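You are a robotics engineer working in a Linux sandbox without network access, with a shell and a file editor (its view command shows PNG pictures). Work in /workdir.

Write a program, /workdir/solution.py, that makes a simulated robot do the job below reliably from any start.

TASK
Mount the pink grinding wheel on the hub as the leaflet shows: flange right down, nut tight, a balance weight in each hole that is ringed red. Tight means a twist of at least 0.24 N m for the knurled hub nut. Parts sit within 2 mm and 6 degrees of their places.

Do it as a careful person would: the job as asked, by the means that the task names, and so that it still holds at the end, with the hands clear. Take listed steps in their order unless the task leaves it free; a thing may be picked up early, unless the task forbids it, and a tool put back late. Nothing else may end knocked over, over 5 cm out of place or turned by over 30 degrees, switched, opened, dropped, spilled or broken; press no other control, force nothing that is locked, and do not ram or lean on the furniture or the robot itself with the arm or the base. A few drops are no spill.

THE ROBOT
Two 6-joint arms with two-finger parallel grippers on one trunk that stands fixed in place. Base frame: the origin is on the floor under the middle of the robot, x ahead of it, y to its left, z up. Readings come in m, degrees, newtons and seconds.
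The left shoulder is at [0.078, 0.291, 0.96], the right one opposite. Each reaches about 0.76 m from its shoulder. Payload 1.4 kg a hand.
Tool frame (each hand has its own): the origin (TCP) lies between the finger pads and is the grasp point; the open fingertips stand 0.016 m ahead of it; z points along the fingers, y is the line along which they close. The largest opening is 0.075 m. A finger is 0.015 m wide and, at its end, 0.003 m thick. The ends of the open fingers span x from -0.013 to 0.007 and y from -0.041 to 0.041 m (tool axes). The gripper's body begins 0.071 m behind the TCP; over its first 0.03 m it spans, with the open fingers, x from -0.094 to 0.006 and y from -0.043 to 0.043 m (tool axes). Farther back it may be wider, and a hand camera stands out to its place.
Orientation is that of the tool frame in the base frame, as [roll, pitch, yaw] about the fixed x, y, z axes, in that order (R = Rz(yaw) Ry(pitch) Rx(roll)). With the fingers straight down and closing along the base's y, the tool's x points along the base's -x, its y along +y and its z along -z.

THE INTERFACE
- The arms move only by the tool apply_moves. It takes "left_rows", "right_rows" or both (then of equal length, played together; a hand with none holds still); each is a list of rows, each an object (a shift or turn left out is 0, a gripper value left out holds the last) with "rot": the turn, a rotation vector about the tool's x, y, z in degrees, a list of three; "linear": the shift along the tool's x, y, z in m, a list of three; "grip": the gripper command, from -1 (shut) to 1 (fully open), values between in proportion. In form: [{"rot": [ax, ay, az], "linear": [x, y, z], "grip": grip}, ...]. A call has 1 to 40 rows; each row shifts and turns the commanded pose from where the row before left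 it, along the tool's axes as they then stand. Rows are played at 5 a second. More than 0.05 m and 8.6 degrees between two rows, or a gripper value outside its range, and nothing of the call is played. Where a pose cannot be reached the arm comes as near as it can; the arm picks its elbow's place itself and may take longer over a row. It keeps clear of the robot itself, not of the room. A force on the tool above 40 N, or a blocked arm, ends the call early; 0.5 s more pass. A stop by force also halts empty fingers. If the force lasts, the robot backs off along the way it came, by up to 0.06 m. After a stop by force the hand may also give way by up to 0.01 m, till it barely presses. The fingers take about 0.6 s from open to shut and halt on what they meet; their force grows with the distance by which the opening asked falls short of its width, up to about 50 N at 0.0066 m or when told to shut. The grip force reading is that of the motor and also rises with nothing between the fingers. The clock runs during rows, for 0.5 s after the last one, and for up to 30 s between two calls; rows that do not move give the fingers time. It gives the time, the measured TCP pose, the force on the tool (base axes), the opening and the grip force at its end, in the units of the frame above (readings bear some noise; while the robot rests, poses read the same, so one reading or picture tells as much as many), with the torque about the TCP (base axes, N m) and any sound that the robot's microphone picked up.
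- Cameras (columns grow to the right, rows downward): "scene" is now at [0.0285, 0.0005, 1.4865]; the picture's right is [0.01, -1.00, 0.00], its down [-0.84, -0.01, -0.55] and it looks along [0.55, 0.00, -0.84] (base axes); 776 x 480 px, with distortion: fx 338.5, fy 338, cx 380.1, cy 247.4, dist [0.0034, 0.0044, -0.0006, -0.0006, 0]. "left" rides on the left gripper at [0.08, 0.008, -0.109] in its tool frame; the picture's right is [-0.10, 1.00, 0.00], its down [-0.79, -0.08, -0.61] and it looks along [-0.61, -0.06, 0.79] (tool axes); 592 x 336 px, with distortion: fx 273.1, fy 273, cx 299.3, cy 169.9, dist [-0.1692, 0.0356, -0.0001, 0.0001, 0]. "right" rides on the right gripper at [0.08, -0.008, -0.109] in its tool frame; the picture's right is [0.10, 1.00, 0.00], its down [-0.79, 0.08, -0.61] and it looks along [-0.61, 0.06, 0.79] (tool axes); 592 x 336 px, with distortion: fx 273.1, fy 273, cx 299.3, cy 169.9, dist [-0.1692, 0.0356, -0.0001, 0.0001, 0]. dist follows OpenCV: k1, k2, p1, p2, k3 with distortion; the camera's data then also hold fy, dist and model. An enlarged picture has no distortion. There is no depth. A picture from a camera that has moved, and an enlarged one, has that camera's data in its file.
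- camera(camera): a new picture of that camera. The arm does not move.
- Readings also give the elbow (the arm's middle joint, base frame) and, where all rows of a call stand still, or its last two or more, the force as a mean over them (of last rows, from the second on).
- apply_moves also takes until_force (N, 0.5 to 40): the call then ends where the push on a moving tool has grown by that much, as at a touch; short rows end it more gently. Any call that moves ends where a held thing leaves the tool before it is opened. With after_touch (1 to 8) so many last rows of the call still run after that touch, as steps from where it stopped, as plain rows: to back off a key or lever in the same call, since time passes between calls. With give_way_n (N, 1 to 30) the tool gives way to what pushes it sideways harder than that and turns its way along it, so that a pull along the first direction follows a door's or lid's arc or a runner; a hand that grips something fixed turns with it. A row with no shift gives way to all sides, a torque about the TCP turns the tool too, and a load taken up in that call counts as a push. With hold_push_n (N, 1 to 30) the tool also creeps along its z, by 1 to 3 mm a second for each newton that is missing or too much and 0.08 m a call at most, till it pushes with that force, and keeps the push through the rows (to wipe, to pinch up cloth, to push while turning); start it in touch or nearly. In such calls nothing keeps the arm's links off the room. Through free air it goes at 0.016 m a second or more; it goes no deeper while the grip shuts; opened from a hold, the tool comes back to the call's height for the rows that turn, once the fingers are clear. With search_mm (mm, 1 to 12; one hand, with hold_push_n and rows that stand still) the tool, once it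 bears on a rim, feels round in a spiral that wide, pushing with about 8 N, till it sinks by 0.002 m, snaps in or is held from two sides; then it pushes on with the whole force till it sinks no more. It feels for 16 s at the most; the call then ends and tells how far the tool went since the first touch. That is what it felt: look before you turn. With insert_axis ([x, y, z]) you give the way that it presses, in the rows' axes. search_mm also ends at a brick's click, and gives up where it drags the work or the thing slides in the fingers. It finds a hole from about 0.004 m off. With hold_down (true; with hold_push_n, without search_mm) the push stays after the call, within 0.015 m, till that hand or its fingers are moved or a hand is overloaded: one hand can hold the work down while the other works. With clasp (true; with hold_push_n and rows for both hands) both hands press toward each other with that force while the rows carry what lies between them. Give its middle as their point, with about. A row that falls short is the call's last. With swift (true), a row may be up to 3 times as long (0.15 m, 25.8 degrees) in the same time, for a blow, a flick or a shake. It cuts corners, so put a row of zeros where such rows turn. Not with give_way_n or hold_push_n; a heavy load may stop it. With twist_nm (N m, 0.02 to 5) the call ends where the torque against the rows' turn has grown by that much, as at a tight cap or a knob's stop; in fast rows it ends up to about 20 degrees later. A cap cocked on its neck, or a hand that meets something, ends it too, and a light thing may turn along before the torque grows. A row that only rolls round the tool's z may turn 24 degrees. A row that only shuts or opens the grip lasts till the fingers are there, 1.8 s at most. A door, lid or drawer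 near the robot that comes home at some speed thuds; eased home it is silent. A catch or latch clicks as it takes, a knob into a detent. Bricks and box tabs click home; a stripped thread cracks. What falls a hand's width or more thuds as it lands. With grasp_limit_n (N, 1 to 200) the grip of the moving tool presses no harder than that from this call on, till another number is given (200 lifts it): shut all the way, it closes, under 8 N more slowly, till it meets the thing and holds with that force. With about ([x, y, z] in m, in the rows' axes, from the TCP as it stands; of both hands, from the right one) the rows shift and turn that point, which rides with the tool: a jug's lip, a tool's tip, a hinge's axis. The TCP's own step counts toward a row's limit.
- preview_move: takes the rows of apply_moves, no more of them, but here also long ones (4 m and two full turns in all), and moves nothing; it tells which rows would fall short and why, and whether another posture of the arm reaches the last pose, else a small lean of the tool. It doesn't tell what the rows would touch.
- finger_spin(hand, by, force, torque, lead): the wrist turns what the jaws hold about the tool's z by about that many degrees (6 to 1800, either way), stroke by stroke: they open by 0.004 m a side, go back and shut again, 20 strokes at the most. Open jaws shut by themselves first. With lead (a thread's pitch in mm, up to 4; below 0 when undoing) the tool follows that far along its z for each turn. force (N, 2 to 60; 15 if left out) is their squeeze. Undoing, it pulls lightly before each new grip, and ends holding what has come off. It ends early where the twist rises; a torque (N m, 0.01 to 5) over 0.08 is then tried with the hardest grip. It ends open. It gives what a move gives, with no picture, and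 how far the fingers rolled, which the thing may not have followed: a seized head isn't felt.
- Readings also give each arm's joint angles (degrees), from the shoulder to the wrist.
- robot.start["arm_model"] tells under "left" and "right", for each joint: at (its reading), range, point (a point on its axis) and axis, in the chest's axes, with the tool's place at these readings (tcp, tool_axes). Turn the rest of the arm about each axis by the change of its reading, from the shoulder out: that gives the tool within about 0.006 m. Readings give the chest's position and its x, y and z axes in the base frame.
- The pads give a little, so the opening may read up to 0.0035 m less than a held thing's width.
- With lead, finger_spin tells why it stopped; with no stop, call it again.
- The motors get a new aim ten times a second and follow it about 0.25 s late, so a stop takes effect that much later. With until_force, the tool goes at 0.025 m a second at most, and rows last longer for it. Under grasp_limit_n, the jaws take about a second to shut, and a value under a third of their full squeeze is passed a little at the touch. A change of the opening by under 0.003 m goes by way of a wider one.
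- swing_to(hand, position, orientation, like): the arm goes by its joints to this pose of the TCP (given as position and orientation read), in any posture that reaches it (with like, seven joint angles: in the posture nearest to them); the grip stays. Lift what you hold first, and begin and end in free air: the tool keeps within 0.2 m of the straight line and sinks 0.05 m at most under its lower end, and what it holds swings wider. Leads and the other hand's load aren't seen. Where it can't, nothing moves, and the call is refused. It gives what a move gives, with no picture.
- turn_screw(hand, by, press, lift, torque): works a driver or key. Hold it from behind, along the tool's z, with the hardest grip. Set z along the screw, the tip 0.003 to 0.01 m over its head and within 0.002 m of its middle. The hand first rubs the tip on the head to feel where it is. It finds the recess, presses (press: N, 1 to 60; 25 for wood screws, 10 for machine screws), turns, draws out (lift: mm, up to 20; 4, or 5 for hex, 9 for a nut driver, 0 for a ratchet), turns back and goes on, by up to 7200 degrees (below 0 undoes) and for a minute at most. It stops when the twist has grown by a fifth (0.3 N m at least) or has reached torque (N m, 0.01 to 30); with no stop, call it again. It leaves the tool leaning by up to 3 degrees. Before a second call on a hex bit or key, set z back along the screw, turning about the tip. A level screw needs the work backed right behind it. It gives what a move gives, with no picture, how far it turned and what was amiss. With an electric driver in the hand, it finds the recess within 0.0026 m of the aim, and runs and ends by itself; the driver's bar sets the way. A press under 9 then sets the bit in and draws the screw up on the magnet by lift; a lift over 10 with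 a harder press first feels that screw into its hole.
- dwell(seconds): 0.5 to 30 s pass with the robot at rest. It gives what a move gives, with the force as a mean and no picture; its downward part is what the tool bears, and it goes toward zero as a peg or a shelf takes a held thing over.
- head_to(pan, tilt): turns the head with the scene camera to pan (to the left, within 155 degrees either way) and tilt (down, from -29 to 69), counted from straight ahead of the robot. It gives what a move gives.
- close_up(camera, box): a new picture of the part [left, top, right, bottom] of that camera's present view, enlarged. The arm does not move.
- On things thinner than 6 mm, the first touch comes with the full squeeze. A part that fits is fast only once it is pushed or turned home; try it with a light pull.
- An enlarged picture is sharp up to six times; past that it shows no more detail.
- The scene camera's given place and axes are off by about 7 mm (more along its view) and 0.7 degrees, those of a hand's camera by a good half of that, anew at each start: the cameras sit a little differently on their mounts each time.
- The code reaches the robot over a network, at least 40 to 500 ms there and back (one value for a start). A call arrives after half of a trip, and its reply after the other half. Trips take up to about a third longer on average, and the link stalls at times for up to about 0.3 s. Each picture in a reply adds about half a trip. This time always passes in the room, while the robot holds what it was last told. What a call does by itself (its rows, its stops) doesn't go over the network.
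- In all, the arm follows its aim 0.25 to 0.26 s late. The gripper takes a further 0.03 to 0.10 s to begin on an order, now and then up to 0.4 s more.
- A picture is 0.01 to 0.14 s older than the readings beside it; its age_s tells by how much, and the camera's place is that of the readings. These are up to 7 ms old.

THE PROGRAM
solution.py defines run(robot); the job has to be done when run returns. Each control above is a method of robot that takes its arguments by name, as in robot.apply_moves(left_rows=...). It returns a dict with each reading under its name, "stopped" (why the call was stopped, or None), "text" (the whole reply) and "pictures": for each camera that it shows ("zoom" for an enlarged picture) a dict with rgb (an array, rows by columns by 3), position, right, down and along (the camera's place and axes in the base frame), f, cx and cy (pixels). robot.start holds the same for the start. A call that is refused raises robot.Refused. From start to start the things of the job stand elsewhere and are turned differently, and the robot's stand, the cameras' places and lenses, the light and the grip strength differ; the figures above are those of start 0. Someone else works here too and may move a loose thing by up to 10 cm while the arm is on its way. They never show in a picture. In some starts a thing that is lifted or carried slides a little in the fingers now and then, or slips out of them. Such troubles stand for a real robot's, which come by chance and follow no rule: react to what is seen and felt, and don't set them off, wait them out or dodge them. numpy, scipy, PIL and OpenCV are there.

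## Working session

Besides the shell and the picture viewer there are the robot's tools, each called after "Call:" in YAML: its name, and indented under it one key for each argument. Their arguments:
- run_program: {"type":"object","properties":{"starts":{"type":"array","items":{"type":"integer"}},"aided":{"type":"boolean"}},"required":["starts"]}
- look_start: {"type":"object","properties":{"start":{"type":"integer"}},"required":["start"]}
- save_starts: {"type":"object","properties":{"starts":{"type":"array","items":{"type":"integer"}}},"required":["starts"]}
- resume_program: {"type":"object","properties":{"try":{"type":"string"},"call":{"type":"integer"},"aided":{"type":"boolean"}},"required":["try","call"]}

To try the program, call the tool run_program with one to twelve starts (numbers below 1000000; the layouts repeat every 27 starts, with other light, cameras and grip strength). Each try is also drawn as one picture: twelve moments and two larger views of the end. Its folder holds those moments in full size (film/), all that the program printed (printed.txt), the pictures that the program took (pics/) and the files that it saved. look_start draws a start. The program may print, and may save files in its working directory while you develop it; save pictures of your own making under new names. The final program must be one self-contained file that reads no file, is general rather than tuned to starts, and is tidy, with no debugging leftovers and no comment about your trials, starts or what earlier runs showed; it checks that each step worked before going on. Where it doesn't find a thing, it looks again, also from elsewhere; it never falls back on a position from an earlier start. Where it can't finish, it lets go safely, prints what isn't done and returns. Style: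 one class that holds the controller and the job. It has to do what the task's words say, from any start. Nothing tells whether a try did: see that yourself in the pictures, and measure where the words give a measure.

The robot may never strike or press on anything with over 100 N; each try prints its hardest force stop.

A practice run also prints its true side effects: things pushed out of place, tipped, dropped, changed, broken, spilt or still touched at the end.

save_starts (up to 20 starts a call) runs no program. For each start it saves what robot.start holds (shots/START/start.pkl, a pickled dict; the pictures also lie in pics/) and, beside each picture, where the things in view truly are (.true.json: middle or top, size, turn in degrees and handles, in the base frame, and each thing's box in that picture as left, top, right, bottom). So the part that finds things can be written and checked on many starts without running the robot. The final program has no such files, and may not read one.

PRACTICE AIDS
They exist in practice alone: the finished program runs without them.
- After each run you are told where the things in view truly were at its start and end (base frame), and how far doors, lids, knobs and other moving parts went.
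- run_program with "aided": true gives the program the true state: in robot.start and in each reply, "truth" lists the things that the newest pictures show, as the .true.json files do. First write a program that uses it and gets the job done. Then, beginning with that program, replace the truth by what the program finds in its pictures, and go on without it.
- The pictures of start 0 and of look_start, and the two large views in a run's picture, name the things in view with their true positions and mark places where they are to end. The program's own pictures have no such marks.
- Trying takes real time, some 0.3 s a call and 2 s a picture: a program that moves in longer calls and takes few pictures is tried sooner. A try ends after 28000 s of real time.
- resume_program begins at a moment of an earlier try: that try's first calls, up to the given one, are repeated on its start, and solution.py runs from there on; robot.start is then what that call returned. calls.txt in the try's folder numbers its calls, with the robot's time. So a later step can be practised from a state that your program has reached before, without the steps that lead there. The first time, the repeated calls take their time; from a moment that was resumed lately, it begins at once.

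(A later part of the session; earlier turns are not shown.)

```bash
cd /workdir; cat src/e_look.py src/f_plan.py
```

```text
    # ------------------------------------------------------------ looking

    def zoom(self, arm, middle, radius):
        """Enlarged view of a ball around middle, by an arm's camera or (None) the scene's."""
        whole = dict(arm.lens, pose=self.tool(arm) @ arm.lens['pose']) if arm else self.scene
        size = np.array(whole['rgb'].shape[1::-1])
        depth = max((middle - whole['pose'][:3, 3]) @ whole['pose'][:3, 2], 0.05)
        half = size * np.clip(radius * whole['f'] / depth / size[1], 1 / 12, 0.48)
        centre = np.clip(project(whole, middle), half, size - half)
        box = np.r_[centre - half, centre + half].round().astype(int).tolist()
        picture = self.robot.close_up(camera=arm.name if arm else 'scene', box=box)
        view = dict(picture['pictures']['zoom'], pose=whole['pose'], arm=arm, depth=depth)
        view['fingers'] = np.zeros(view['rgb'].shape[:2], np.uint8)
        for hand in [arm] if arm else self.arms:
            for piece in hand_pieces(self.opening(hand))[:-2 if arm else None]:
                view['fingers'] |= patch(view, project(view, carry(self.tool(hand), piece)))
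        return view

    def zoom_on(self, arm, body, pose, span):
        points = carry(pose, part_points(body))
        middle = (points.min(0) + points.max(0)) / 2
        return self.zoom(arm, middle, norm(points - middle, axis=1).max() + span)

    def overview(self, pan):
        """Parks the arms and pictures the part of the bench that they can reach."""
        for arm in self.arms:
            self.park(arm)
        self.note(self.robot.head_to(pan=pan, tilt=55))
        self.scene = as_view(self.robot.camera(camera='scene')['pictures']['scene'])
        return self.zoom(None, np.array([0.5, 0.05, self.bench]), 0.3)

    def restings(self, name):
        """Poses in which a part may rest over a point of the bench, the usual ones first."""
        spins = turn('z', np.arange(0, 360, 12))
        propped = np.vstack(spins[:, None] @ turn('y', np.arange(12, 80, 12)))
        propped[:, 2, 3] = propped[:, 2, :3] @ (-0.0625, 0, 0.008)
        return dict(
            hub=[[turn('z', 180)]],
            wheel=[shift(z=0.074) @ spins[:15] @ turn('y', 90), [shift(z=0.008)], propped],
            flange=[spins[:4]],
            nut=[[np.eye(4)]],
            weight=[[np.eye(4)], spins @ shift(-0.014, 0, 0.006) @ turn('y', 90)])[kind(name)]

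    def examine(self, name, view, pixel):
        """Fits a part at a spot of a wide view: its pose and the share of edges matched."""
        _, _, height, span = CUES[kind(name)]
        body, spot = self.shapes[name], on_level(view, pixel, self.bench + height)
        for radius, top in LEDGES[:len(self.mounted)] if kind(name) == 'weight' else ():
            raised = on_level(view, pixel, self.bench + top + height)
            if norm((raised - self.poses['hub'][:3, 3])[:2]) < radius:
                spot = raised
        close = self.zoom(view['arm'], spot, 1.9 * span)
        prior = belief((30, 30, 4) if span < 0.02 else 30, (1.5, 1.5, 30))
        fits = []
        for restings in self.restings(name):
            guesses = [shift(*spot - (0, 0, height)) @ resting for resting in restings]
            cradled = name == 'wheel' and tilt(guesses[0]) > 80
            others = [(CRADLE, shift(*guesses[0][:3, 3]))] if cradled else []
            pose, matched, _ = locate([close], body, guesses, span, prior, others)
            if body['mark']:
                pose = face_mark(close, body, pose)
                pose, matched, _ = refine([close], body, pose, upright(pose), prior)
            if kind(name) in PROOFS:
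                colour, points, strength = PROOFS[kind(name)]
                shown = sample(tint(close, colour, 3), project(close, carry(pose, points)))
                matched *= np.clip(np.median(shown) / strength, 0, 1)
            fits.append((pose, matched))
            if matched > 0.7:
                break
        return max(fits, key=lambda fit: fit[1])

    def find(self, name, view):
        """Looks for a part among the blobs of its colour that nothing known explains."""
        colour, radius, _, _ = CUES[kind(name)]
        places = on_level(view, np.indices(view['rgb'].shape[1::-1]).T, self.bench)[..., :2]
        within = np.any([norm(places - arm.base[:2], axis=2) < 0.78 for arm in self.arms], 0)
        values = tint(view, colour) * (within & (view['fingers'] == 0))
        if not view['arm']:
            values *= ~self.leaflet(view)
        for other, pose in self.poses.items():
            if kind(name) != 'weight' or kind(other) == 'weight':    # it may lie on the others
                values *= ~patch(view, project(view, carry(pose, part_points(self.shapes[other]))))
        for pixel in spots(values, radius * view['f'] / view['depth'], 5):
            pose, matched = self.examine(name, view, pixel)
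            if matched > MATCHED:
                self.poses[name] = pose
                return True
        return False

    @staticmethod
    def leaflet(view):
        """Mask of the white card that stands behind the work."""
        grey = tint(view, (-1, 1, 0), 1.5)
        bright = cv2.morphologyEx(tint(view, (0, 1, 0)), cv2.MORPH_TOPHAT, np.ones((61, 61)))
        white = (grey > np.percentile(grey, 85) - 0.1) & (bright > 0.3)
        white[0] = True    # closes the outline where the picture cuts it
        cards = regions(white, 31)
        return patch(view, cards[0]) if cards else np.zeros(white.shape, bool)

    def survey(self):
        """Finds the hub, how far the job has got, the loose parts and what else is in the way."""
        self.poses = {name: pose for name, pose in self.poses.items()
                      if name in ('hub', *self.mounted)}
        for self.pan in (self.pan, 20, -20, 0):    # the view that finds the hub sets the frame
            view = self.overview(self.pan)
            if 'hub' in self.poses or self.find('hub', view):
                break
        else:
            raise RuntimeError('the hub is nowhere to be seen')
        self.bench = self.poses['hub'][2, 3]
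        self.take_stock()
        for name in PARTS:
            if name not in self.poses:
                self.find(name, view)
        self.note_clutter(view)

    def search(self, name):
        """Looks for a missing part farther to the sides, and behind the hub with each hand."""
        for side, arm in enumerate(self.arms):
            outward = np.array([0, np.sign(arm.base[1]), 0])
            behind = self.poses['hub'][:3, 3] + (0.05, 0, 0) + 0.05 * outward
            if self.find(name, self.zoom(None, behind + 0.3 * outward, 0.3)):
                return
            azimuths, leans = np.mgrid[-90:91:10, 10:41:15].reshape(2, -1)
            poses = shift(*behind + 0.08 * outward + (0, 0, 0.17)) @ leaning(azimuths, leans)
            costs = self.awkwardness(None, poses, 0.075)[side] + (leans + azimuths * outward[1]) / 10
            self.grip(arm, 0.075)
            self.travel(arm, self.nearest_joints(arm, poses[costs.argmin()]))
            with suppress(RuntimeError):
                self.take_bearings(arm, 0.015)
            found = self.find(name, self.zoom(arm, behind, 0.12))
            self.park(arm)
            if found:
                return
        raise RuntimeError(f'the {name} is nowhere to be seen')

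    def note_clutter(self, view):
        """Covers the leaflet, the block and the wheel's cradle with posts."""
        card = self.leaflet(view)
        foot = [(u, np.flatnonzero(card[:, u])[-1]) for u in np.flatnonzero(card.any(0))[::20]]
        self.clutter = [(x + 0.025 + height / 3, y, 0.03, self.bench + height + 0.04)
                        for x, y, _ in on_level(view, foot, self.bench)
                        for height in (0, 0.08, 0.16, 0.24)]
        wood = tint(view, WOOD, 2) - tint(dict(rgb=cv2.medianBlur(view['rgb'], 101)), WOOD)
        for block in regions((wood - np.median(wood) > 0.26) & ~card, 21)[:4]:
            rim = on_level(view, block[::9], self.bench + 0.022)
            self.clutter += [(x, y, 0.004, z) for x, y, z in rim]
            for name in (self.poses.keys() - self.mounted) & {*PARTS[3:]}:    # these may stand in it
                foot = on_level(view, project(view, self.poses[name][:3, 3]), self.bench + 0.015)
                if (ConvexHull(rim[:, :2]).equations @ (*foot[:2], 1)).max() < -0.008:
                    self.poses[name][:3, 3] = foot
        if 'wheel' in self.poses and tilt(self.poses['wheel']) > 80:
            line = carry(self.poses['wheel'], [(0, y, 0) for y in (-0.05, -0.017, 0.017, 0.05)])
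            self.cradle = [(x, y, 0.028, self.bench + 0.044) for x, y, _ in line]
        self.clutter += self.cradle

    def take_stock(self):
        """Counts the next part as mounted if the scene camera shows it in its place."""
        if 'flange' in self.mounted:    # it may turn within its play
            self.poses['flange'] = self.inspect('flange')[0]
        for name in PARTS[len(self.mounted):][:1]:
            pose, down = self.inspect(name)
            if pose is not None:
                self.poses[name] = pose
            self.threaded = down and name == 'nut'
            if down and (name != 'nut' or self.tight):
                self.mounted.append(name)
        if 'flange' in self.mounted and not self.ringed:
            self.find_rings()

    def inspect(self, name):
        """A part's pose on the hub (None if it isn't there), and whether it is down."""
        seat, body, top = self.seat(name), self.shapes[name], RIMS[kind(name)][0][0] / 1000
        others = [(self.shapes[other], self.poses[other]) for other in ('hub', *self.mounted)
                  if other != name]
        guesses, degrees = [shift(z=top / 2) @ seat], 0.2
        if name in ('wheel', 'flange') and name not in self.mounted:    # these can jam askew
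            spins, degrees = turn('z', np.arange(0, 360, 60)), 10
            guesses += list(guesses[0] @ spins @ turn('x', 12) @ inv(spins))
        view = self.zoom_on(None, body, guesses[0], top / 3)
        pose, _, _ = locate([view], body, guesses, top / 2, belief(10, (degrees, degrees, 3)), others)
        ray = (pose - view['pose'])[:3, 3]
        pose = shift(*ray * ((seat - pose)[:2, 3] @ ray[:2]) / (ray[:2] @ ray[:2])) @ pose
        prior = belief((0.05, 2, 5), (degrees, degrees, 3))
        pose, matched, _ = refine([view], body, pose, pose, prior, others)
        _, aside, height = (pose - seat)[:3, 3] * 1000
        log('INSPECT',name,'q %.2f aside %.1f height %.1f tilt %.1f yaw %.1f'%(matched,aside,height,tilt(pose),heading(inv(seat)@pose)))
        there = matched > 0.55 and abs(aside) < 1.5 + 150 * top
        if name in self.mounted or there and -4 < height < DEPTHS[kind(name)][2] and tilt(pose) < 3:
            rest = shift(z=height / 1000 * (name == 'nut' and not self.tight))
            return seat @ rest @ turn('z', heading(inv(seat) @ pose)), True
        if body['mark']:
            pose = face_mark(view, body, pose, 3)
        return pose if there and height > 0 else None, False

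    def find_rings(self):
        """Notes which holes of the mounted flange are ringed red."""
        pose = self.poses['flange']
        circle = carry(turn('z', np.arange(0, 360, 20)), [(5.2, 0, 10)])[:, 0]
        reds = redness(self.zoom_on(None, self.shapes['flange'], pose, 0.005), pose,
                       [circle + (x, y, 0) for x, y in FLANGE_HOLES])
        log('REDS',reds)
        self.ringed = [FLANGE_HOLES[i] for i in np.argsort(reds)[-2:]]

    def calibrate(self, arm):
        """Learns from the fingers where the camera sits, and from the hub where the arm is."""
        self.grip(arm, 0.075)
        hub, body = self.poses['hub'], self.shapes['hub']
        azimuths, leans = np.meshgrid(np.arange(-90, 91, 5), (20, 30, 40))
        poses = shift(*hub[:3, 3] + (0, 0, 0.06)) @ leaning(azimuths, leans) @ shift(0.03, 0, -0.17)
        for roll in (-30, 30, 0, -50, 50):
            options = self.joints_for(arm, poses).reshape(-1, 6)
            ease = np.minimum(margin(options), 15) - np.nan_to_num(abs(options[:, 5] - roll))
            self.travel(arm, options[ease.argmax()])
            if not arm.sightings and not self.find_fingers(arm):
                continue
            wrist = self.tool(arm) @ inv(HAND)
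            errors = [0] if arm.sightings else [-12, -6, 0, 6, 12]
            guesses = [wrist @ turn('x', x) @ turn('y', y) @ inv(wrist) @ hub
                       for x in errors for y in errors]
            for view_span, span in ((0.04 + max(errors) / 300, 0.03), (0.005, 0.005)):
                view = self.zoom_on(arm, body, np.mean(guesses, 0), view_span)
                seen, matched, _ = locate([view], body, guesses, span, belief(30, 6))
                guesses = [face_mark(view, body, seen)]
            dot, *beside = redness(view, seen, carry(turn('z', [0, -14, 14]), [(40, 0, 12.4)]))
            if matched > 0.6 and dot > max(beside) + 0.15:    # the wheel may hide the dot
                self.reconcile(arm, seen, hub)
            if len(arm.sightings) == 2:
                break
        self.park(arm)
        if not arm.sightings:
            raise RuntimeError(f'the {arm.name} camera does not find the hub')

    def find_fingers(self, arm):
        tool = self.tool(arm)
        view = self.zoom(arm, carry(tool, (-0.01, 0, -0.01)), 0.036)
        view.pop('fingers')
        seen, matched, _ = locate([view], finger_shape(self.opening(arm)), [tool], 0.025,
                                  belief(10, 0.1))
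        if matched > MATCHED:
            arm.lens['pose'] = inv(seen) @ view['pose']
        return matched > MATCHED

    def reconcile(self, arm, seen, known):
        """Fits the arm's joint zeros and place to all its sightings of things known."""
        arm.sightings.append((self.joints(arm), inv(self.tool(arm)) @ seen, known))
        scale = 1 / np.r_[[0.002] * 3, np.radians([0.6] * 3)]

        def misfit(x):
            return np.concatenate([x[:3] / 0.4, x[3:6] / 3, x[6:] / 0.012] + [
                gap(shift(*x[6:]) @ forward(arm, joints + x[:6]) @ relative, pose) * scale
                for joints, relative, pose in arm.sightings])

        best = least_squares(misfit, np.zeros(9)).x
        arm.zero = best[:6]
        arm.offset = arm.stand = shift(*best[6:])

    # ------------------------------------------------------------ planning

    def awkwardness(self, name, poses, opening, rise=0.05):
        """For each arm, the cost of working at tool poses: near joint limits or other things."""
        stations = np.array([poses, poses @ shift(z=-0.035), shift(z=rise) @ poses])
        costs = np.zeros((len(self.arms), *poses.shape[:-2]))
        for arm, cost in zip(self.arms, costs):
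            joints = self.joints_for(arm, stations)
            spare = np.fmin(margin(joints).min(0), 500 * pedestal_gap(arm, joints[0]) - 2)
            cost += np.exp((8 - spare) / 3.5)
            near = spare > -15
            if near.any():
                room = self.room(arm, joints[:, near], opening, name, 0.15).min(0)
                stretch = np.exp((45 - joints[0, near, 2]) / 8)
                cost[near] += (np.exp((0.004 - room) / 0.002) + stretch
                               + ((joints[0, near, 4:] / (70, 120)) ** 2).sum(1))
        return costs

    def plan(self, name, manner):
        """Cheapest way to carry a part: cost, manner, arm, grasp, and the part's pose at the end.

        Only the flange has to end at a given turn. It, or a weight that has fallen over, may be
        set down on the way for a new grip.
        """
        start = self.poses[name]
        lying = manner == 'weight' and tilt(start) > 45
        options, lean_costs = grasps(manner, lying)
        seats, cants = shift(z=0.037 * (manner == 'ring')) @ self.seat(name) @ options, [0]
        if manner == 'wheel':
            cants = [0, -5, 5]    # the play in its cradle extends the reach
            # Unless it hangs straight down it swivels; held aslant it leaves room under the hand.
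            lean_costs = lean_costs + (norm((start @ options - start)[..., :2, 3], axis=2)
                                       * (tilt(start) > 45) / 0.012) ** 2
            seats = seats @ turn('x', 3 * seats[..., 2, 1])
            seats[..., 2, 3] += 0.009
        taking = np.min([self.awkwardness(name, start @ options @ turn('x', cant), OPENINGS[manner])
                         + abs(cant) for cant in cants], 0)
        giving = self.awkwardness(name, seats, RELEASES[manner]) + lean_costs
        ways = [(seats, giving, turns, 0) for turns in range(1 if name == 'flange' else len(options))]
        onward = giving.min(1, keepdims=True) if lying else giving
        for spot in self.free_spots(name) if lying or name == 'flange' else ():
            for resting in self.restings(name)[1][::3] if lying else [np.eye(4)]:
                stops = spot @ resting @ options
                stopping = self.awkwardness(name, stops, OPENINGS[kind(name)])
                ways += [(stops, stopping + lean_costs * (not lying), turns,
                          10 + (np.roll(stopping, -turns, 1) + onward).min())
                         for turns in range(1 if lying else len(options))]
        totals = np.array([taking + np.roll(costs, -turns, 1) + rest for _, costs, turns, rest in ways])
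        way, arm, i, j = np.unravel_index(totals.argmin(), totals.shape)
        tools, _, turns, _ = ways[way]
        end = np.roll(tools, -turns, 0)[i, j] @ inv(options[i, j])
        return totals.min(), manner, self.arms[arm], options[i, j], end

    def pair_weights(self):
        """Pairs the two weights with the two holes in the easier way."""
        pairings, costs = (self.ringed, self.ringed[::-1]), []
        for self.ringed in pairings:
            costs.append(sum(self.plan(name, 'weight')[0] for name in self.poses.keys() & PARTS[3:]))
        self.ringed = pairings[np.argmin(costs)]

    def free_spots(self, name):
        """Places around the hub, in easy reach, where the scene camera shows plain bench."""
        grid = np.mgrid[-1:1:21j, -1:1:21j, :1].reshape(3, -1).T
        disc = grid[norm(grid, axis=1) < 1]
        places = self.poses['hub'][:3, 3] + 0.25 * disc
        pixels = project(self.scene, places[:, None] + 0.055 * disc)
        plain = np.all([np.ptp(sample(tint(self.scene, mix), pixels), axis=1) < most
                        for mix, most in (((1, 0, 0), 0.45), (BLUE, 0.2))], 0)
        posts = np.array(self.clutter + [post for other in self.poses.keys() - {name}
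                                         for post in posts_of(self.shapes[other], self.poses[other])])
        space = (norm(places[:, None, :2] - posts[:, :2], axis=2) - posts[:, 2]).min(1)
        reach = np.max([norm(places - arm.base, axis=1) for arm in self.arms], 0)
        order = np.argsort(0.1 * reach - np.minimum(space, 0.075))
        places = places[order][(plain & (space > 0.05))[order]]
        for _ in range(5):
            if len(places):
                yield shift(*places[0])
                places = places[norm(places - places[0], axis=1) > 0.08]

    def seat(self, name):
        if kind(name) == 'weight':
            x, y = self.ringed[PARTS.index(name) - 3]
            return self.poses['flange'] @ shift(x / 1000, y / 1000, SEATS['weight'] - SEATS['flange'])
        return self.poses['hub'] @ shift(z=SEATS[name])
```

```bash
cd /workdir; cat src/g_handle.py src/h_nut.py src/i_job.py; cat tools/dev.py
```

```text
    # ------------------------------------------------------------ handling

    def home_in(self, arm, name, span):
        """Ties the arm to a loose part by a look with its camera."""
        body, pose = self.shapes[name], self.poses[name]
        others = [(self.shapes[other], self.poses[other]) for other in self.poses.keys() - {name}]
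        if name == 'wheel' and tilt(pose) > 80:
            others.append((CRADLE, shift(*pose[:3, 3])))
        view = self.zoom_on(arm, body, pose, span)
        seen, matched, _ = locate([view], body, [pose], span, belief(span * 1000, 1.5), others)
        ray = (view['pose'] - seen)[:3, 3]
        if body['mark'] and ray[2] > 0.5 * norm(ray):    # the mark shows from above only
            seen = face_mark(view, body, seen, 3)
        if matched < MATCHED or np.degrees(norm(gap(pose, seen)[3:])) > 12:
            raise RuntimeError(f'the {name} is not where it was')
        arm.offset = shift(*pose[:3, 3] - seen[:3, 3]) @ arm.offset

    def pick(self, arm, name, manner, grasp, span):
        """Grips a part that lies within span of where it was seen."""
        self.grip(arm, 0.075)
        goal, short = [self.tool(arm, self.nearest_joints(arm, self.poses[name] @ grasp @ shift(z=z)))
                       for z in (0, -0.035)]
        lookout = shift(z=0.02) @ short
        edge_on = manner == 'wheel'    # from the grasp itself its face does not show
        if edge_on:
            lookout = shift(z=0.03) @ lookout @ shift(y=0.09 * np.sign(goal[2, 1] - goal[0, 1] / 2))
        look = None if edge_on else lambda: self.home_in(arm, name, 0.008)
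        self.travel(arm, self.nearest_joints(arm, lookout))
        self.home_in(arm, name, span)
        self.grip(arm, OPENINGS[manner])
        self.straight(arm, short)
        self.settle(arm, short, 2.5, 5, look=look)
        arm.engaged = True
        self.straight(arm, goal @ shift(z=-0.001))
        self.settle(arm, goal, 1.5 if edge_on else 0.8, look=look)
        self.grip(arm, 0)
        if abs(self.opening(arm) + 0.001 - WIDTHS[manner]) > 0.003:
            raise RuntimeError(f'the fingers missed the {name}')
        arm.held, arm.manner, arm.hold = name, manner, inv(grasp)
        arm.origin = arm.offset, arm.hold, self.tool(arm) @ arm.hold

    def lift(self, arm, height):
        """Raises the held part to that height; a flange also comes out from under the wheel."""
        goal = self.tool(arm) @ arm.hold
        goal[2, 3] = height
        away = (goal - self.poses['hub'])[:2, 3]
        if arm.held == 'flange' and 0.08 < norm(away) < 0.115:
            goal[:2, 3] += away * (0.115 / norm(away) - 1)
        for _ in range(3):
            if (self.tool(arm) @ arm.hold)[2, 3] < height - 0.008:
                self.straight(arm, goal @ inv(arm.hold))

    def take_bearings(self, arm, span):
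        """Ties the arm to the hub by a look at it and at what is on it."""
        body, hub, stack = self.shapes['hub'], self.poses['hub'], ['hub', *self.mounted[:2]]
        if 'flange' in stack:    # its holes show the turn
            hub = self.poses['flange'] @ shift(z=-SEATS['flange'])
        # The turn about the hub doesn't always show; this keeps it from drifting.
        arm.offset = hub @ turn('z', -heading(arm.offset) / 5) @ inv(hub) @ arm.offset
        for name in stack[1:]:
            body = stacked(body, self.shapes[name], SEATS[name] * 1000)
        others = [(self.shapes[name], self.tool(arm) @ arm.hold if name == arm.held else pose)
                  for name, pose in self.poses.items() if name not in stack]
        for span in (span, 3 * span):
            views = [self.zoom_on(arm, self.shapes[stack[-1]], self.poses[stack[-1]], span)]
            spins, prior = [0, -8, 8] if 'flange' in stack and span > 0.01 else [0], belief(span * 1000, 1)
            seen, matched, _ = locate(views, body, hub @ turn('z', spins), span, prior, others)
            top = seen @ shift(z=SEATS['flange'])
            if 'flange' in stack:    # the wheel has play, so the last word goes to the flange
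                top, _, _ = refine(views, self.shapes['flange'], top, top, prior,
                                   [*others, (body, seen)], [3] * 3)
            if matched > MATCHED:
                arm.offset = hub @ shift(z=SEATS['flange']) @ inv(top) @ arm.offset
                return
        raise RuntimeError(f'the {arm.name} camera does not find the hub')

    def check_hold(self, arm, span):
        """Finds how the part now lies in the fingers."""
        body, tool = self.shapes[arm.held], self.tool(arm)
        guess = tool @ arm.hold
        others = [(self.shapes[name], self.poses[name]) for name in ('hub', *self.mounted)]
        # The hand's camera sees a wheel edge on, and behind a ring it can't see the hub.
        cameras = dict(wheel=[None, arm], ring=[None]).get(arm.manner, [arm])
        for span, swivels in ((span, [0]), (0.02, [-30, -15, 0, 15, 30])):
            views = [self.zoom_on(camera, body, guess, span) for camera in cameras]
            prior = belief((span * 1000, 1.5, span * 1000), (3, 8, 3), tool)
            pose, matched, _ = locate(views, body, tool @ turn('y', swivels) @ arm.hold, span,
                                      prior, others)
            if matched > MATCHED:
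                arm.hold = inv(tool) @ pose
                return
        raise RuntimeError(f'the {arm.held} does not show in the fingers')

    def sight(self, arm):
        """Takes a fresh look at the held part, and at the hub unless the part hides it."""
        if arm.manner != 'ring':
            with suppress(RuntimeError):
                self.take_bearings(arm, 0.005)
        self.check_hold(arm, 0.005)

    def sunk(self, arm, rim):
        """Millimetres by which the held part is past a rim; at most zero if it is beside it."""
        away = (self.tool(arm) @ arm.hold - rim)[:3, 3] * 1000
        beside = norm(away[:2]) > 2 + 6 * RIMS[kind(arm.held)][0][2]
        return min(-away[2], 0) if beside else -away[2]

    def on_hub(self, arm):
        top = shift(z=RIMS[kind(arm.held)][0][0] / 1000)
        return self.sunk(arm, top @ self.seat(arm.held)) > PAST

    def enter(self, arm, rim, across):
        """Lines the held part up over a rim that it meets in that pose, and lets it past."""
        for _ in range(5):
            above = shift(*(0, 0, -0.001) - self.dip_step(arm, 0.0045)[1]) @ rim
            self.settle(arm, above, across, 2.5, 1.5, lambda: self.sight(arm))
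            for depth in (0.012, 0.021, 0.03):    # the shoulder may stick
                self.dip(arm, depth)
                self.sight(arm)
                if self.sunk(arm, rim) > -0.6:
                    break
            for depth, push, mouth in ((0, 2.5, -9), (0.004, 4, 0.7)):
                if mouth < self.sunk(arm, rim) < PAST:
                    self.work_in(arm, shift(z=-depth) @ self.tool(arm) @ arm.hold, push)
                    self.sight(arm)
            if self.sunk(arm, rim) > PAST:
                return self.ease(arm)
            self.straight(arm, shift(z=0.012) @ self.tool(arm))
        raise RuntimeError(f'the {arm.held} does not go on')

    @staticmethod
    def unload(arm):
        """Forgets the hand's load; gives its name."""
        name, arm.held, arm.hold = arm.held, None, np.eye(4)
        arm.bias, arm.doubt = np.zeros(6), np.tile(np.eye(2) * 0.1, (6, 1, 1))
        return name

    def release(self, arm):
        self.poses[arm.held] = self.tool(arm) @ arm.hold
        self.ease(arm)
        self.unload(arm)
        self.ease(arm)
        self.grip(arm, RELEASES[arm.manner])
        self.back_out(arm)

    def back_out(self, arm):
        self.straight(arm, self.tool(arm) @ shift(z=-0.035))
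        arm.engaged = False

    def place(self, arm, end):
        """Carries the held part to the hub and lets it down as far as it goes."""
        seat, (aim, enough, _) = self.seat(arm.held), DEPTHS[kind(arm.held)]
        end = shift(*(seat - end)[:3, 3]) @ end
        rims = [(shift(*self.poses['hub'][:2, 0] * aside / 1000, height / 1000) @ end, across)
                for height, aside, across in RIMS[kind(arm.held)]]
        over = shift(z=0.025) @ rims[0][0] @ inv(arm.hold)
        arm.offset = arm.stand
        self.travel(arm, self.nearest_joints(arm, shift(z=0.03) @ over))
        self.straight(arm, over)
        self.take_bearings(arm, 0.015)
        self.check_hold(arm, 0.015)
        for rim, across in rims:
            self.enter(arm, rim, across)
        self.sight(arm)
        for _ in range(3):
            if (self.tool(arm) @ arm.hold - seat)[2, 3] > enough / 1000:
                self.work_in(arm, shift(z=aim / 1000) @ end)
                self.sight(arm)
        if not self.on_hub(arm):
            raise RuntimeError(f'the {arm.held} has come off again')
        self.release(arm)

    def hang_up(self, arm, end):
        """Lets a wheel that is held as a ring down over the stud, and leaves it to slide on."""
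        aside = 0.07 * (end @ inv(arm.hold) - end)[:2, 3]    # room for the finger in its bore
        rim = shift(*aside, RIMS['wheel'][0][0] / 1000 - 0.037) @ end
        arm.offset = arm.stand
        self.travel(arm, self.nearest_joints(arm, shift(z=0.04) @ rim @ inv(arm.hold)))
        self.enter(arm, rim, 1.2)
        self.work_in(arm, shift(*aside) @ end)
        self.release(arm)

    def press_home(self, name):
        """Presses on a part that has jammed askew, with a fingertip on either side of the shaft."""
        pose, (options, lean_costs) = self.poses[name], grasps('nut')
        tools = shift(*pose[:3, 3] + (0, 0, 0.018)) @ options
        uphill = np.abs(tools[..., :2, 1] @ pose[:2, 2]) / (norm(pose[:2, 2]) + 0.01)
        costs = self.awkwardness(name, tools, 0.056) + lean_costs - 5 * uphill
        side, i, j = np.unravel_index(costs.argmin(), costs.shape)
        arm, tool = self.arms[side], tools[i, j]
        self.grip(arm, 0.056)
        self.travel(arm, self.nearest_joints(arm, shift(z=0.06) @ tool))
        self.home_in(arm, name, 0.02)
        self.settle(arm, shift(z=0.05) @ tool, 3, 5)
        self.settle(arm, tool, 3, 3, look=lambda: self.home_in(arm, name, 0.008))
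        self.work_in(arm, tool, 5)
        self.straight(arm, shift(z=0.06) @ tool)

    def set_down(self, arm, pose):
        """Puts the held part down on the bench or in its cradle, feeling for it."""
        self.travel(arm, self.nearest_joints(arm, shift(z=0.06) @ pose @ inv(arm.hold)))
        for aside in (0, 0.002, -0.002, 0.004, -0.004) if arm.held == 'wheel' else ():
            self.settle(arm, shift(z=0.04) @ pose @ shift(z=aside), 0.7, 3, 0.7)
            self.dip(arm, 0.03)
            if (self.tool(arm) @ arm.hold - pose)[2, 3] < 0.026:    # it has found the slot
                break
        self.straight(arm, shift(z=0.015) @ pose @ inv(arm.hold))
        for depth in (0, 0.007, 0.014, 0.021):
            self.work_in(arm, shift(z=-depth) @ pose)
            height = (self.tool(arm) @ arm.hold - pose)[2, 3]
            if height > 0.005 - depth:
                break
        if height > 0.02:
            raise RuntimeError(f'something is under the {arm.held}')
        self.release(arm)

    def deliver(self, arm, end):
        """Lifts the held part and takes it to the hub, or to a stopover on the bench."""
        self.lift(arm, self.poses[arm.held][2, 3] + 0.055)
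        if arm.manner == 'ring':
            self.hang_up(arm, end)
        elif norm((end - self.seat(arm.held))[:2, 3]) < 0.01:
            self.place(arm, end)
        else:
            self.set_down(arm, end)

    # ------------------------------------------------------------ the nut

    def longest_stroke(self):
        """The arm, and its grasps in clockwise order, that turn the nut farthest in one go."""
        options, lean_costs = grasps('nut')
        free = self.awkwardness('nut', self.poses['nut'] @ options, OPENINGS['nut'], 0.02) < 4
        strokes = []
        for arm, first, lean in np.argwhere(free):
            turns = first - np.arange(len(options))
            turns = turns[:free[arm, turns, lean].argmin()]
            strokes.append((len(turns) - 3 * lean_costs[lean], self.arms[arm], options[turns, lean]))
        return max(strokes, key=lambda stroke: stroke[0])[1:]

    def twist_to(self, arm, poses, limit):
        """Turns the gripped nut through tool poses: the torque then read, or None if stopped."""
        commands, _ = self.lead(arm, np.vstack([self.joints(arm), self.joints_for(arm, poses)]))
        if not self.play(arm, self.pace(arm, commands[1:], 1) + [commands[-1]] * 2, twist_nm=limit):
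            return self.state[arm.name + '_moment'][2]

    def stroke(self, arm, poses, enough):
        """One clockwise stroke with the nut gripped anew; as twist_to.

        Given a torque that is enough, it goes step by step and ends there.
        """
        self.grip(arm, 0)
        if abs(self.opening(arm) - WIDTHS['nut']) > 0.003:
            raise RuntimeError('the fingers missed the nut')
        for part in poses[1:, None] if enough else [poses[1:]]:
            torque = self.twist_to(arm, part, 2 * TWIST if enough else TWIST / 2)
            if torque is None or enough and torque > enough:
                break
        self.ease(arm)
        self.grip(arm, OPENINGS['nut'])
        return torque

    def screw(self):
        """Runs the nut down its thread and tightens it."""
        arm, grips = self.longest_stroke()
        self.grip(arm, OPENINGS['nut'])
        self.travel(arm, self.joints_for(arm, self.poses['nut'] @ grips[0] @ shift(z=-0.035)))
        self.take_bearings(arm, 0.02)
        arm.engaged = True
        self.straight(arm, self.poses['nut'] @ grips[0])
        idle, enough = [0.15], None    # what the joints' friction alone makes the torque read
        for _ in range(int(MOST_TURNS * 48 / len(grips))):
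            self.settle(arm, self.poses['nut'] @ grips[0], 2.5, 2, 3, lambda: self.follow_nut(arm))
            poses = self.poses['nut'] @ grips
            torque = self.stroke(arm, shift(z=-0.001) @ poses, enough)
            if enough and torque is not None and torque > enough:
                self.follow_nut(arm)
                self.tight = (self.poses['nut'] - self.seat('nut'))[2, 3] < 0.0015
                return self.back_out(arm)
            if torque is None or torque > np.median(idle) + TWIST / 3:
                enough = np.median(idle) + TWIST
            else:
                idle, enough = idle + [torque], None
            reached = norm(poses - self.tool(arm), axis=(1, 2)).argmin()
            self.follow(arm, self.joints_for(arm, poses[reached::-1]))
        raise RuntimeError('the nut does not get tight')

    def follow_nut(self, arm):
        """Looks how far down its thread the nut has come."""
        self.take_bearings(arm, 0.006)
        guess = self.seat('nut')
        guess[2, 3] = self.poses['nut'][2, 3]
        view = self.zoom_on(arm, self.shapes['nut'], guess, 0.006)
        pose, matched, _ = locate([view], self.shapes['nut'], [guess], 0.004, belief((0.05, 0.05, 4), 0.3))
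        if matched > 0.3:
            self.poses['nut'] = pose

    # ------------------------------------------------------------ the job

    def advance(self, name, tries):
        """Does the next thing that a part needs."""
        for arm in self.arms:
            if not arm.sightings:
                self.calibrate(arm)
        if name not in self.poses:
            self.search(name)
        if name == 'nut' and self.threaded:
            return self.screw()
        away = (self.poses[name] - self.seat(name))[:3, 3] * 1000
        if name in ('wheel', 'flange') and norm(away) < RIMS[name][-1][0] - 2:
            self.jams[name] += 1
            if self.jams[name] % 3:    # every third time it is taken off and put on anew
                return self.press_home(name)
        if name == 'first weight':
            self.pair_weights()
        fallen = name == 'wheel' and self.poses[name][2, 3] < self.bench + 0.06
        manners = [kind(name)] + ['ring'] * int(fallen)
        cost, manner, arm, grasp, end = min(self.plan(name, manner) for manner in manners)
        log('PLAN',name,'%.1f'%cost,arm.name,'lean %.0f'%(180-tilt(grasp)),self.joints_for(arm,self.poses[name]@grasp).round(),self.joints_for(arm,end@grasp).round(),end[:3,3]*1000)
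        if cost > 300:
            raise RuntimeError(f'there is no safe way to grip the {name}')
        self.pick(arm, name, manner, grasp, min(0.015 + 0.005 * tries, 0.04))
        try:
            self.deliver(arm, end)
        except RuntimeError:
            if not arm.held or self.on_hub(arm):
                raise
            self.deliver(arm, end)    # a second go is safer than putting it back

    def let_go(self, arm):
        """Frees a hand after a failed step; its load stays on the hub or goes back where it was."""
        if arm.held and self.on_hub(arm):
            self.release(arm)
        elif arm.held:
            arm.offset, arm.hold, pose = arm.origin
            self.set_down(arm, pose)
        elif arm.engaged:
            arm.engaged = False    # if it can't back out, it leaves upwards
            self.grip(arm, max(self.opening(arm), min(self.opening(arm) + 0.015, 0.044)))
            self.back_out(arm)

    def work(self):
        tries = dict.fromkeys(PARTS, 0)
        while max(tries.values()) <= MOST_TRIES:
            name = PARTS[len(self.mounted)]
            tries[name] += 1
            try:
                for arm in self.arms:
                    self.let_go(arm)
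                self.survey()
                if len(self.mounted) == len(PARTS):
                    return print('Done: wheel, flange, nut and both weights are mounted.')
                name = PARTS[len(self.mounted)]
                if tries[name] <= MOST_TRIES:
                    self.advance(name, tries[name])
            except (RuntimeError, self.robot.Refused) as problem:
                log('PROBLEM',problem)
                print(f'While mounting the {name}: {problem}.')
        for arm in self.arms:
            with suppress(RuntimeError, self.robot.Refused):
                self.let_go(arm)
                self.park(arm)
        print('Not mounted:', ', '.join(PARTS[len(self.mounted):]))


def run(robot):
    WheelMounter(robot).work()

# ======== dev hooks
import pickle,time,traceback,os
np.set_printoptions(precision=2,suppress=True,linewidth=200)
_LOG=[None];_N=[0];_M=[None];_FITS=[]
def log(*a):
    if _LOG[0] is None: _LOG[0]=open('log.txt','w')
    print(f'[{_N[0]} t{_M[0].state["t"] if _M[0] else 0}]',*a,file=_LOG[0],flush=True)
def mm(step): return np.r_[step[:3]*1000,np.degrees(step[3:])].round(1)
class _Count:
    def __init__(s,r): s.r=r;s.start=r.start;s.Refused=r.Refused
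    def __getattr__(s,n):
        def f(**k):
            _N[0]+=1
            r=getattr(s.r,n)(**k)
            extra=[l for l in r.get('text','').split('\n') if l and not l.startswith(('t:','stops so','left_','right_','chest','head pan','left joints','right joints'))]
            if extra and n not in('close_up','camera'): log('TEXT',n,extra)
            if r.get('truth'): s.truth=r['truth']
            return r
        return f
_init=WheelMounter.__init__
def _i(self,robot):
    _LOG[0]=None;_N[0]=0;_init(self,_Count(robot));_M[0]=self
WheelMounter.__init__=_i
_locate=locate
def locate(views,body,guesses,span,prior,others=()):
    r=_locate(views,body,guesses,span,prior,others)
    nm=([k for k,v in _M[0].shapes.items() if v is body]+['x'])[0].split()[-1]
    log('  fit',nm,'q %.2f'%r[1],'d',mm(gap(guesses[0],r[0])),'at',(r[0][:3,3]*1000).round(1),'tilt %.1f'%tilt(r[0]))
    ims=[]
    for v in views:
        im=v['rgb'][...,::-1].copy()
        for P,c in((guesses[0],(255,0,255)),(r[0],(0,255,0))):
            for u,w in outline(v,body,P,others)[1][::(3 if c[0] else 1)]:
                if 0<=u<im.shape[1]-1 and 0<=w<im.shape[0]-1: im[int(w):int(w)+2,int(u):int(u)+2]=c
        ims.append(cv2.resize(im,(592,336)) if len(views)>1 else im)
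    cv2.imwrite('fit%04d_%s.jpg'%(_N[0],nm),np.hstack(ims))
    if KEEP: pickle.dump(([{k:x for k,x in v.items() if k not in('toned','edges')} for v in views],body,guesses,span,prior,others),open('fit%04d_%s.pkl'%(_N[0],nm),'wb'))
    return r
KEEP=False
def _wrap(name,after=None,before=None):
    f=getattr(WheelMounter,name,None)
    if f is None: return
    def g(self,*a,**k):
        b=before(self,*a,**k) if before else None
        r=f(self,*a,**k)
        if after: after(self,r,b,*a,**k)
        return r
    setattr(WheelMounter,name,g)
_wrap('tap',lambda s,r,b,arm,step:log('    tap',step,'got',s.joints(arm)-b),lambda s,arm,step:s.joints(arm))
_wrap('follow',lambda s,r,b,arm,path,*a,**k:log('    follow',arm.name[0],len(np.atleast_2d(path)),s.joints(arm).round(0),'err',s.joints(arm)-np.atleast_2d(path)[-1],'bias',arm.bias.round(1),'lag',arm.friction.round(1)))
_wrap('settle',lambda s,r,b,arm,goal,*a,**k:log('  settle',_N[0]-b,'calls, left',mm(gap(s.tool(arm)@arm.hold,goal))),lambda *a,**k:_N[0])
def _sight(s,r,b,arm):
    r=s.tool(arm)@arm.hold;S=s.seat(arm.held);log('  SIGHT from seat',mm(gap(S,r))[:3],'axis',np.degrees(r[:2,2]*np.sign(r[2,2])-S[:2,2]).round(1),'yaw %.1f'%heading(inv(S)@r))
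_wrap('sight',_sight)
_wrap('dip',lambda s,r,b,arm,d:log('    dip',d,'got',s.joints(arm)-b,'lead',arm.command-s.joints(arm)-s.sag(arm,s.joints(arm))),lambda s,arm,d:s.joints(arm))
_wrap('work_in',lambda s,r,b,arm,*d:log('    work_in',d[1:],'got',s.joints(arm)-b,'lead',arm.command-s.joints(arm)-s.sag(arm,s.joints(arm))),lambda s,arm,*d:s.joints(arm))
_wrap('twist_to',lambda s,r,b,arm,p,*k:log('  TWIST',len(p),r if r is None else round(r,2),'Mz',s.state[arm.name+'_moment'][2],'nut h %.1f'%((s.poses['nut']-s.seat('nut'))[2,3]*1000)))
_wrap('seated',lambda s,r,b,n:log('SEATED',n,r))
_wrap('grip',lambda s,r,b,arm,*a,**k:log('  grip',a,s.opening(arm),s.state[arm.name+'_grasp_force']))
_wrap('reconcile',lambda s,r,b,arm,*a:log('  reconcile',arm.zero,arm.offset[:3,3]*1000,'res',[mm(gap(s.tool(arm,q)@x,p)) for q,x,p in arm.sightings]))
for _n in('survey','calibrate','pick','place','screw','set_down','release'):
    _wrap(_n,None,lambda s,*a,_n=_n,**k:log(_n.upper(),[getattr(x,'name',x) for x in a if not isinstance(x,np.ndarray)]))
def checkpoint(m,tag):
    pickle.dump({k:v for k,v in m.__dict__.items() if k not in('robot','state')},open(f'cp_{tag}.pkl','wb'));log('CHECKPOINT',tag)
def restore(robot,path,n=0):
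    m=WheelMounter.__new__(WheelMounter);m.__dict__=pickle.load(open(path,'rb'));m.robot=_Count(robot);m.state=robot.start;_M[0]=m;_N[0]=n
    m.__dict__.setdefault('pan',0);m.__dict__.setdefault('jams',dict(wheel=0,flange=0))
    for a in m.arms: a.__dict__.setdefault('manner',None)
    for a in m.arms: a.__dict__.setdefault('friction',np.array([0.45, 1.3, 0.9, 1.4, 1.2, 1.05]))
    return m
def truth(m,cam='scene',names=('wheel','flange','nut','weight')):
    r=m.robot.camera(camera=cam);t=r.get('truth') or []
    t=t['things'] if isinstance(t,dict) else t
    for x in t:
        if x['name'].split()[-1] in names: log('TRUTH',x['name'],x['centre'],'yaw',x['yaw'],'tilt',x['tilt'])
def _cp(m,tag):
    d={k:v for k,v in m.__dict__.items() if k not in('robot','state')};d['state']={k:v for k,v in m.state.items() if k!='pictures'}
    pickle.dump(d,open(f'cp{_N[0]:04d}_{tag}.pkl','wb'))
_wrap('advance',None,lambda s,name,*a:_cp(s,name.split()[0]))
import re
_play=WheelMounter.play;_take=WheelMounter.take_command;_LAST=[None]
def _p(self,arm,commands,**o):
    _LAST[0]=np.vstack([arm.command,commands]);return _play(self,arm,commands,**o)
def _t(self,arm):
    import sys
    if sys._getframe(1).f_code.co_name=='park': return _take(self,arm)
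    txt=self.state['text'];r=re.search(r'in row (\d+)',txt)
    if 'torque grew' not in txt:
        k=int(r.group(1)) if r else len(_LAST[0])-1
        log('  STOPPED at',self.joints(arm).round(1),'F',self.state[arm.name+'_wrist_force'],'rows',len(_LAST[0])-1,_LAST[0][max(k-2,0):k+1,1:4].round(1).tolist())
    _take(self,arm)
    if 'torque grew' not in txt: log('  RESYNC at',self.joints(arm).round(1),'cmd',arm.command.round(1),'F',self.state[arm.name+'_wrist_force'])
WheelMounter.play=_p;WheelMounter.take_command=_t
def resume(robot):
    """Restores whichever saved checkpoint matches the present readings."""
    import glob
    def d(f):
        s=pickle.load(open(f,'rb')).get('state')
        return 1e9 if not s else abs(s['t']-robot.start['t'])/100+sum(norm(np.subtract(s[k],robot.start[k])) for k in('left_joint angles','right_joint angles'))
    f=min(glob.glob('/workdir/data/cp/s*_[0-9]*.pkl'),key=d)
    m=restore(robot,f,int(f.split('_')[-1][:-4]));log('RESUMED',f,d(f));return m
import json
_PL=[None]
_play2=WheelMounter.play
def _p2(self,arm,commands,**o):
    import sys
    before=self.joints(arm);c0=arm.command.copy();who=sys._getframe(1).f_code.co_name
    load=self.sag(arm,before)-arm.bias;held=arm.held;bias=arm.bias.copy();lag=arm.friction.copy()
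    r=_play2(self,arm,commands,**o)
    if _PL[0] is None or _PL[0][1] is not self: _PL[0]=(open('plays.jsonl','w'),self)
    R=lambda x:np.round(x,3).tolist()
    print(json.dumps(dict(n=_N[0],who=who,arm=arm.name,before=R(before),c0=R(c0),cmds=R(np.atleast_2d(commands)),after=R(self.joints(arm)),held=held,load=R(self.sag(arm,self.joints(arm))-arm.bias),bias=R(bias),lag=R(lag),stopped=bool(r),eng=arm.engaged,F=self.state[arm.name+'_wrist_force'],M=self.state[arm.name+'_moment'])),file=_PL[0][0],flush=True)
    return r
WheelMounter.play=_p2
def fresh(robot):
    """A new controller in the middle of an earlier try."""
    s=dict(pickle.load(open('/workdir/shots/0/start.pkl','rb')));s.update(robot.start)
    s['pictures']={c:robot.camera(camera=c)['pictures'][c] for c in('left','right','scene')}
    class W:
        start=s;Refused=robot.Refused
        def __getattr__(_,n): return getattr(robot,n)
    m=WheelMounter(W())
    for a in m.arms: _take(m,a)
    return m
def until(m,count,n=6,first=True):
    for i in range(n):
        try:
            if i or not first:
                for a in m.arms: m.let_go(a)
                m.survey()
            if len(m.mounted)>=count: break
            m.advance(PARTS[len(m.mounted)],1)
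        except RuntimeError as p: log('PROBLEM',p)
    print(m.mounted)
```

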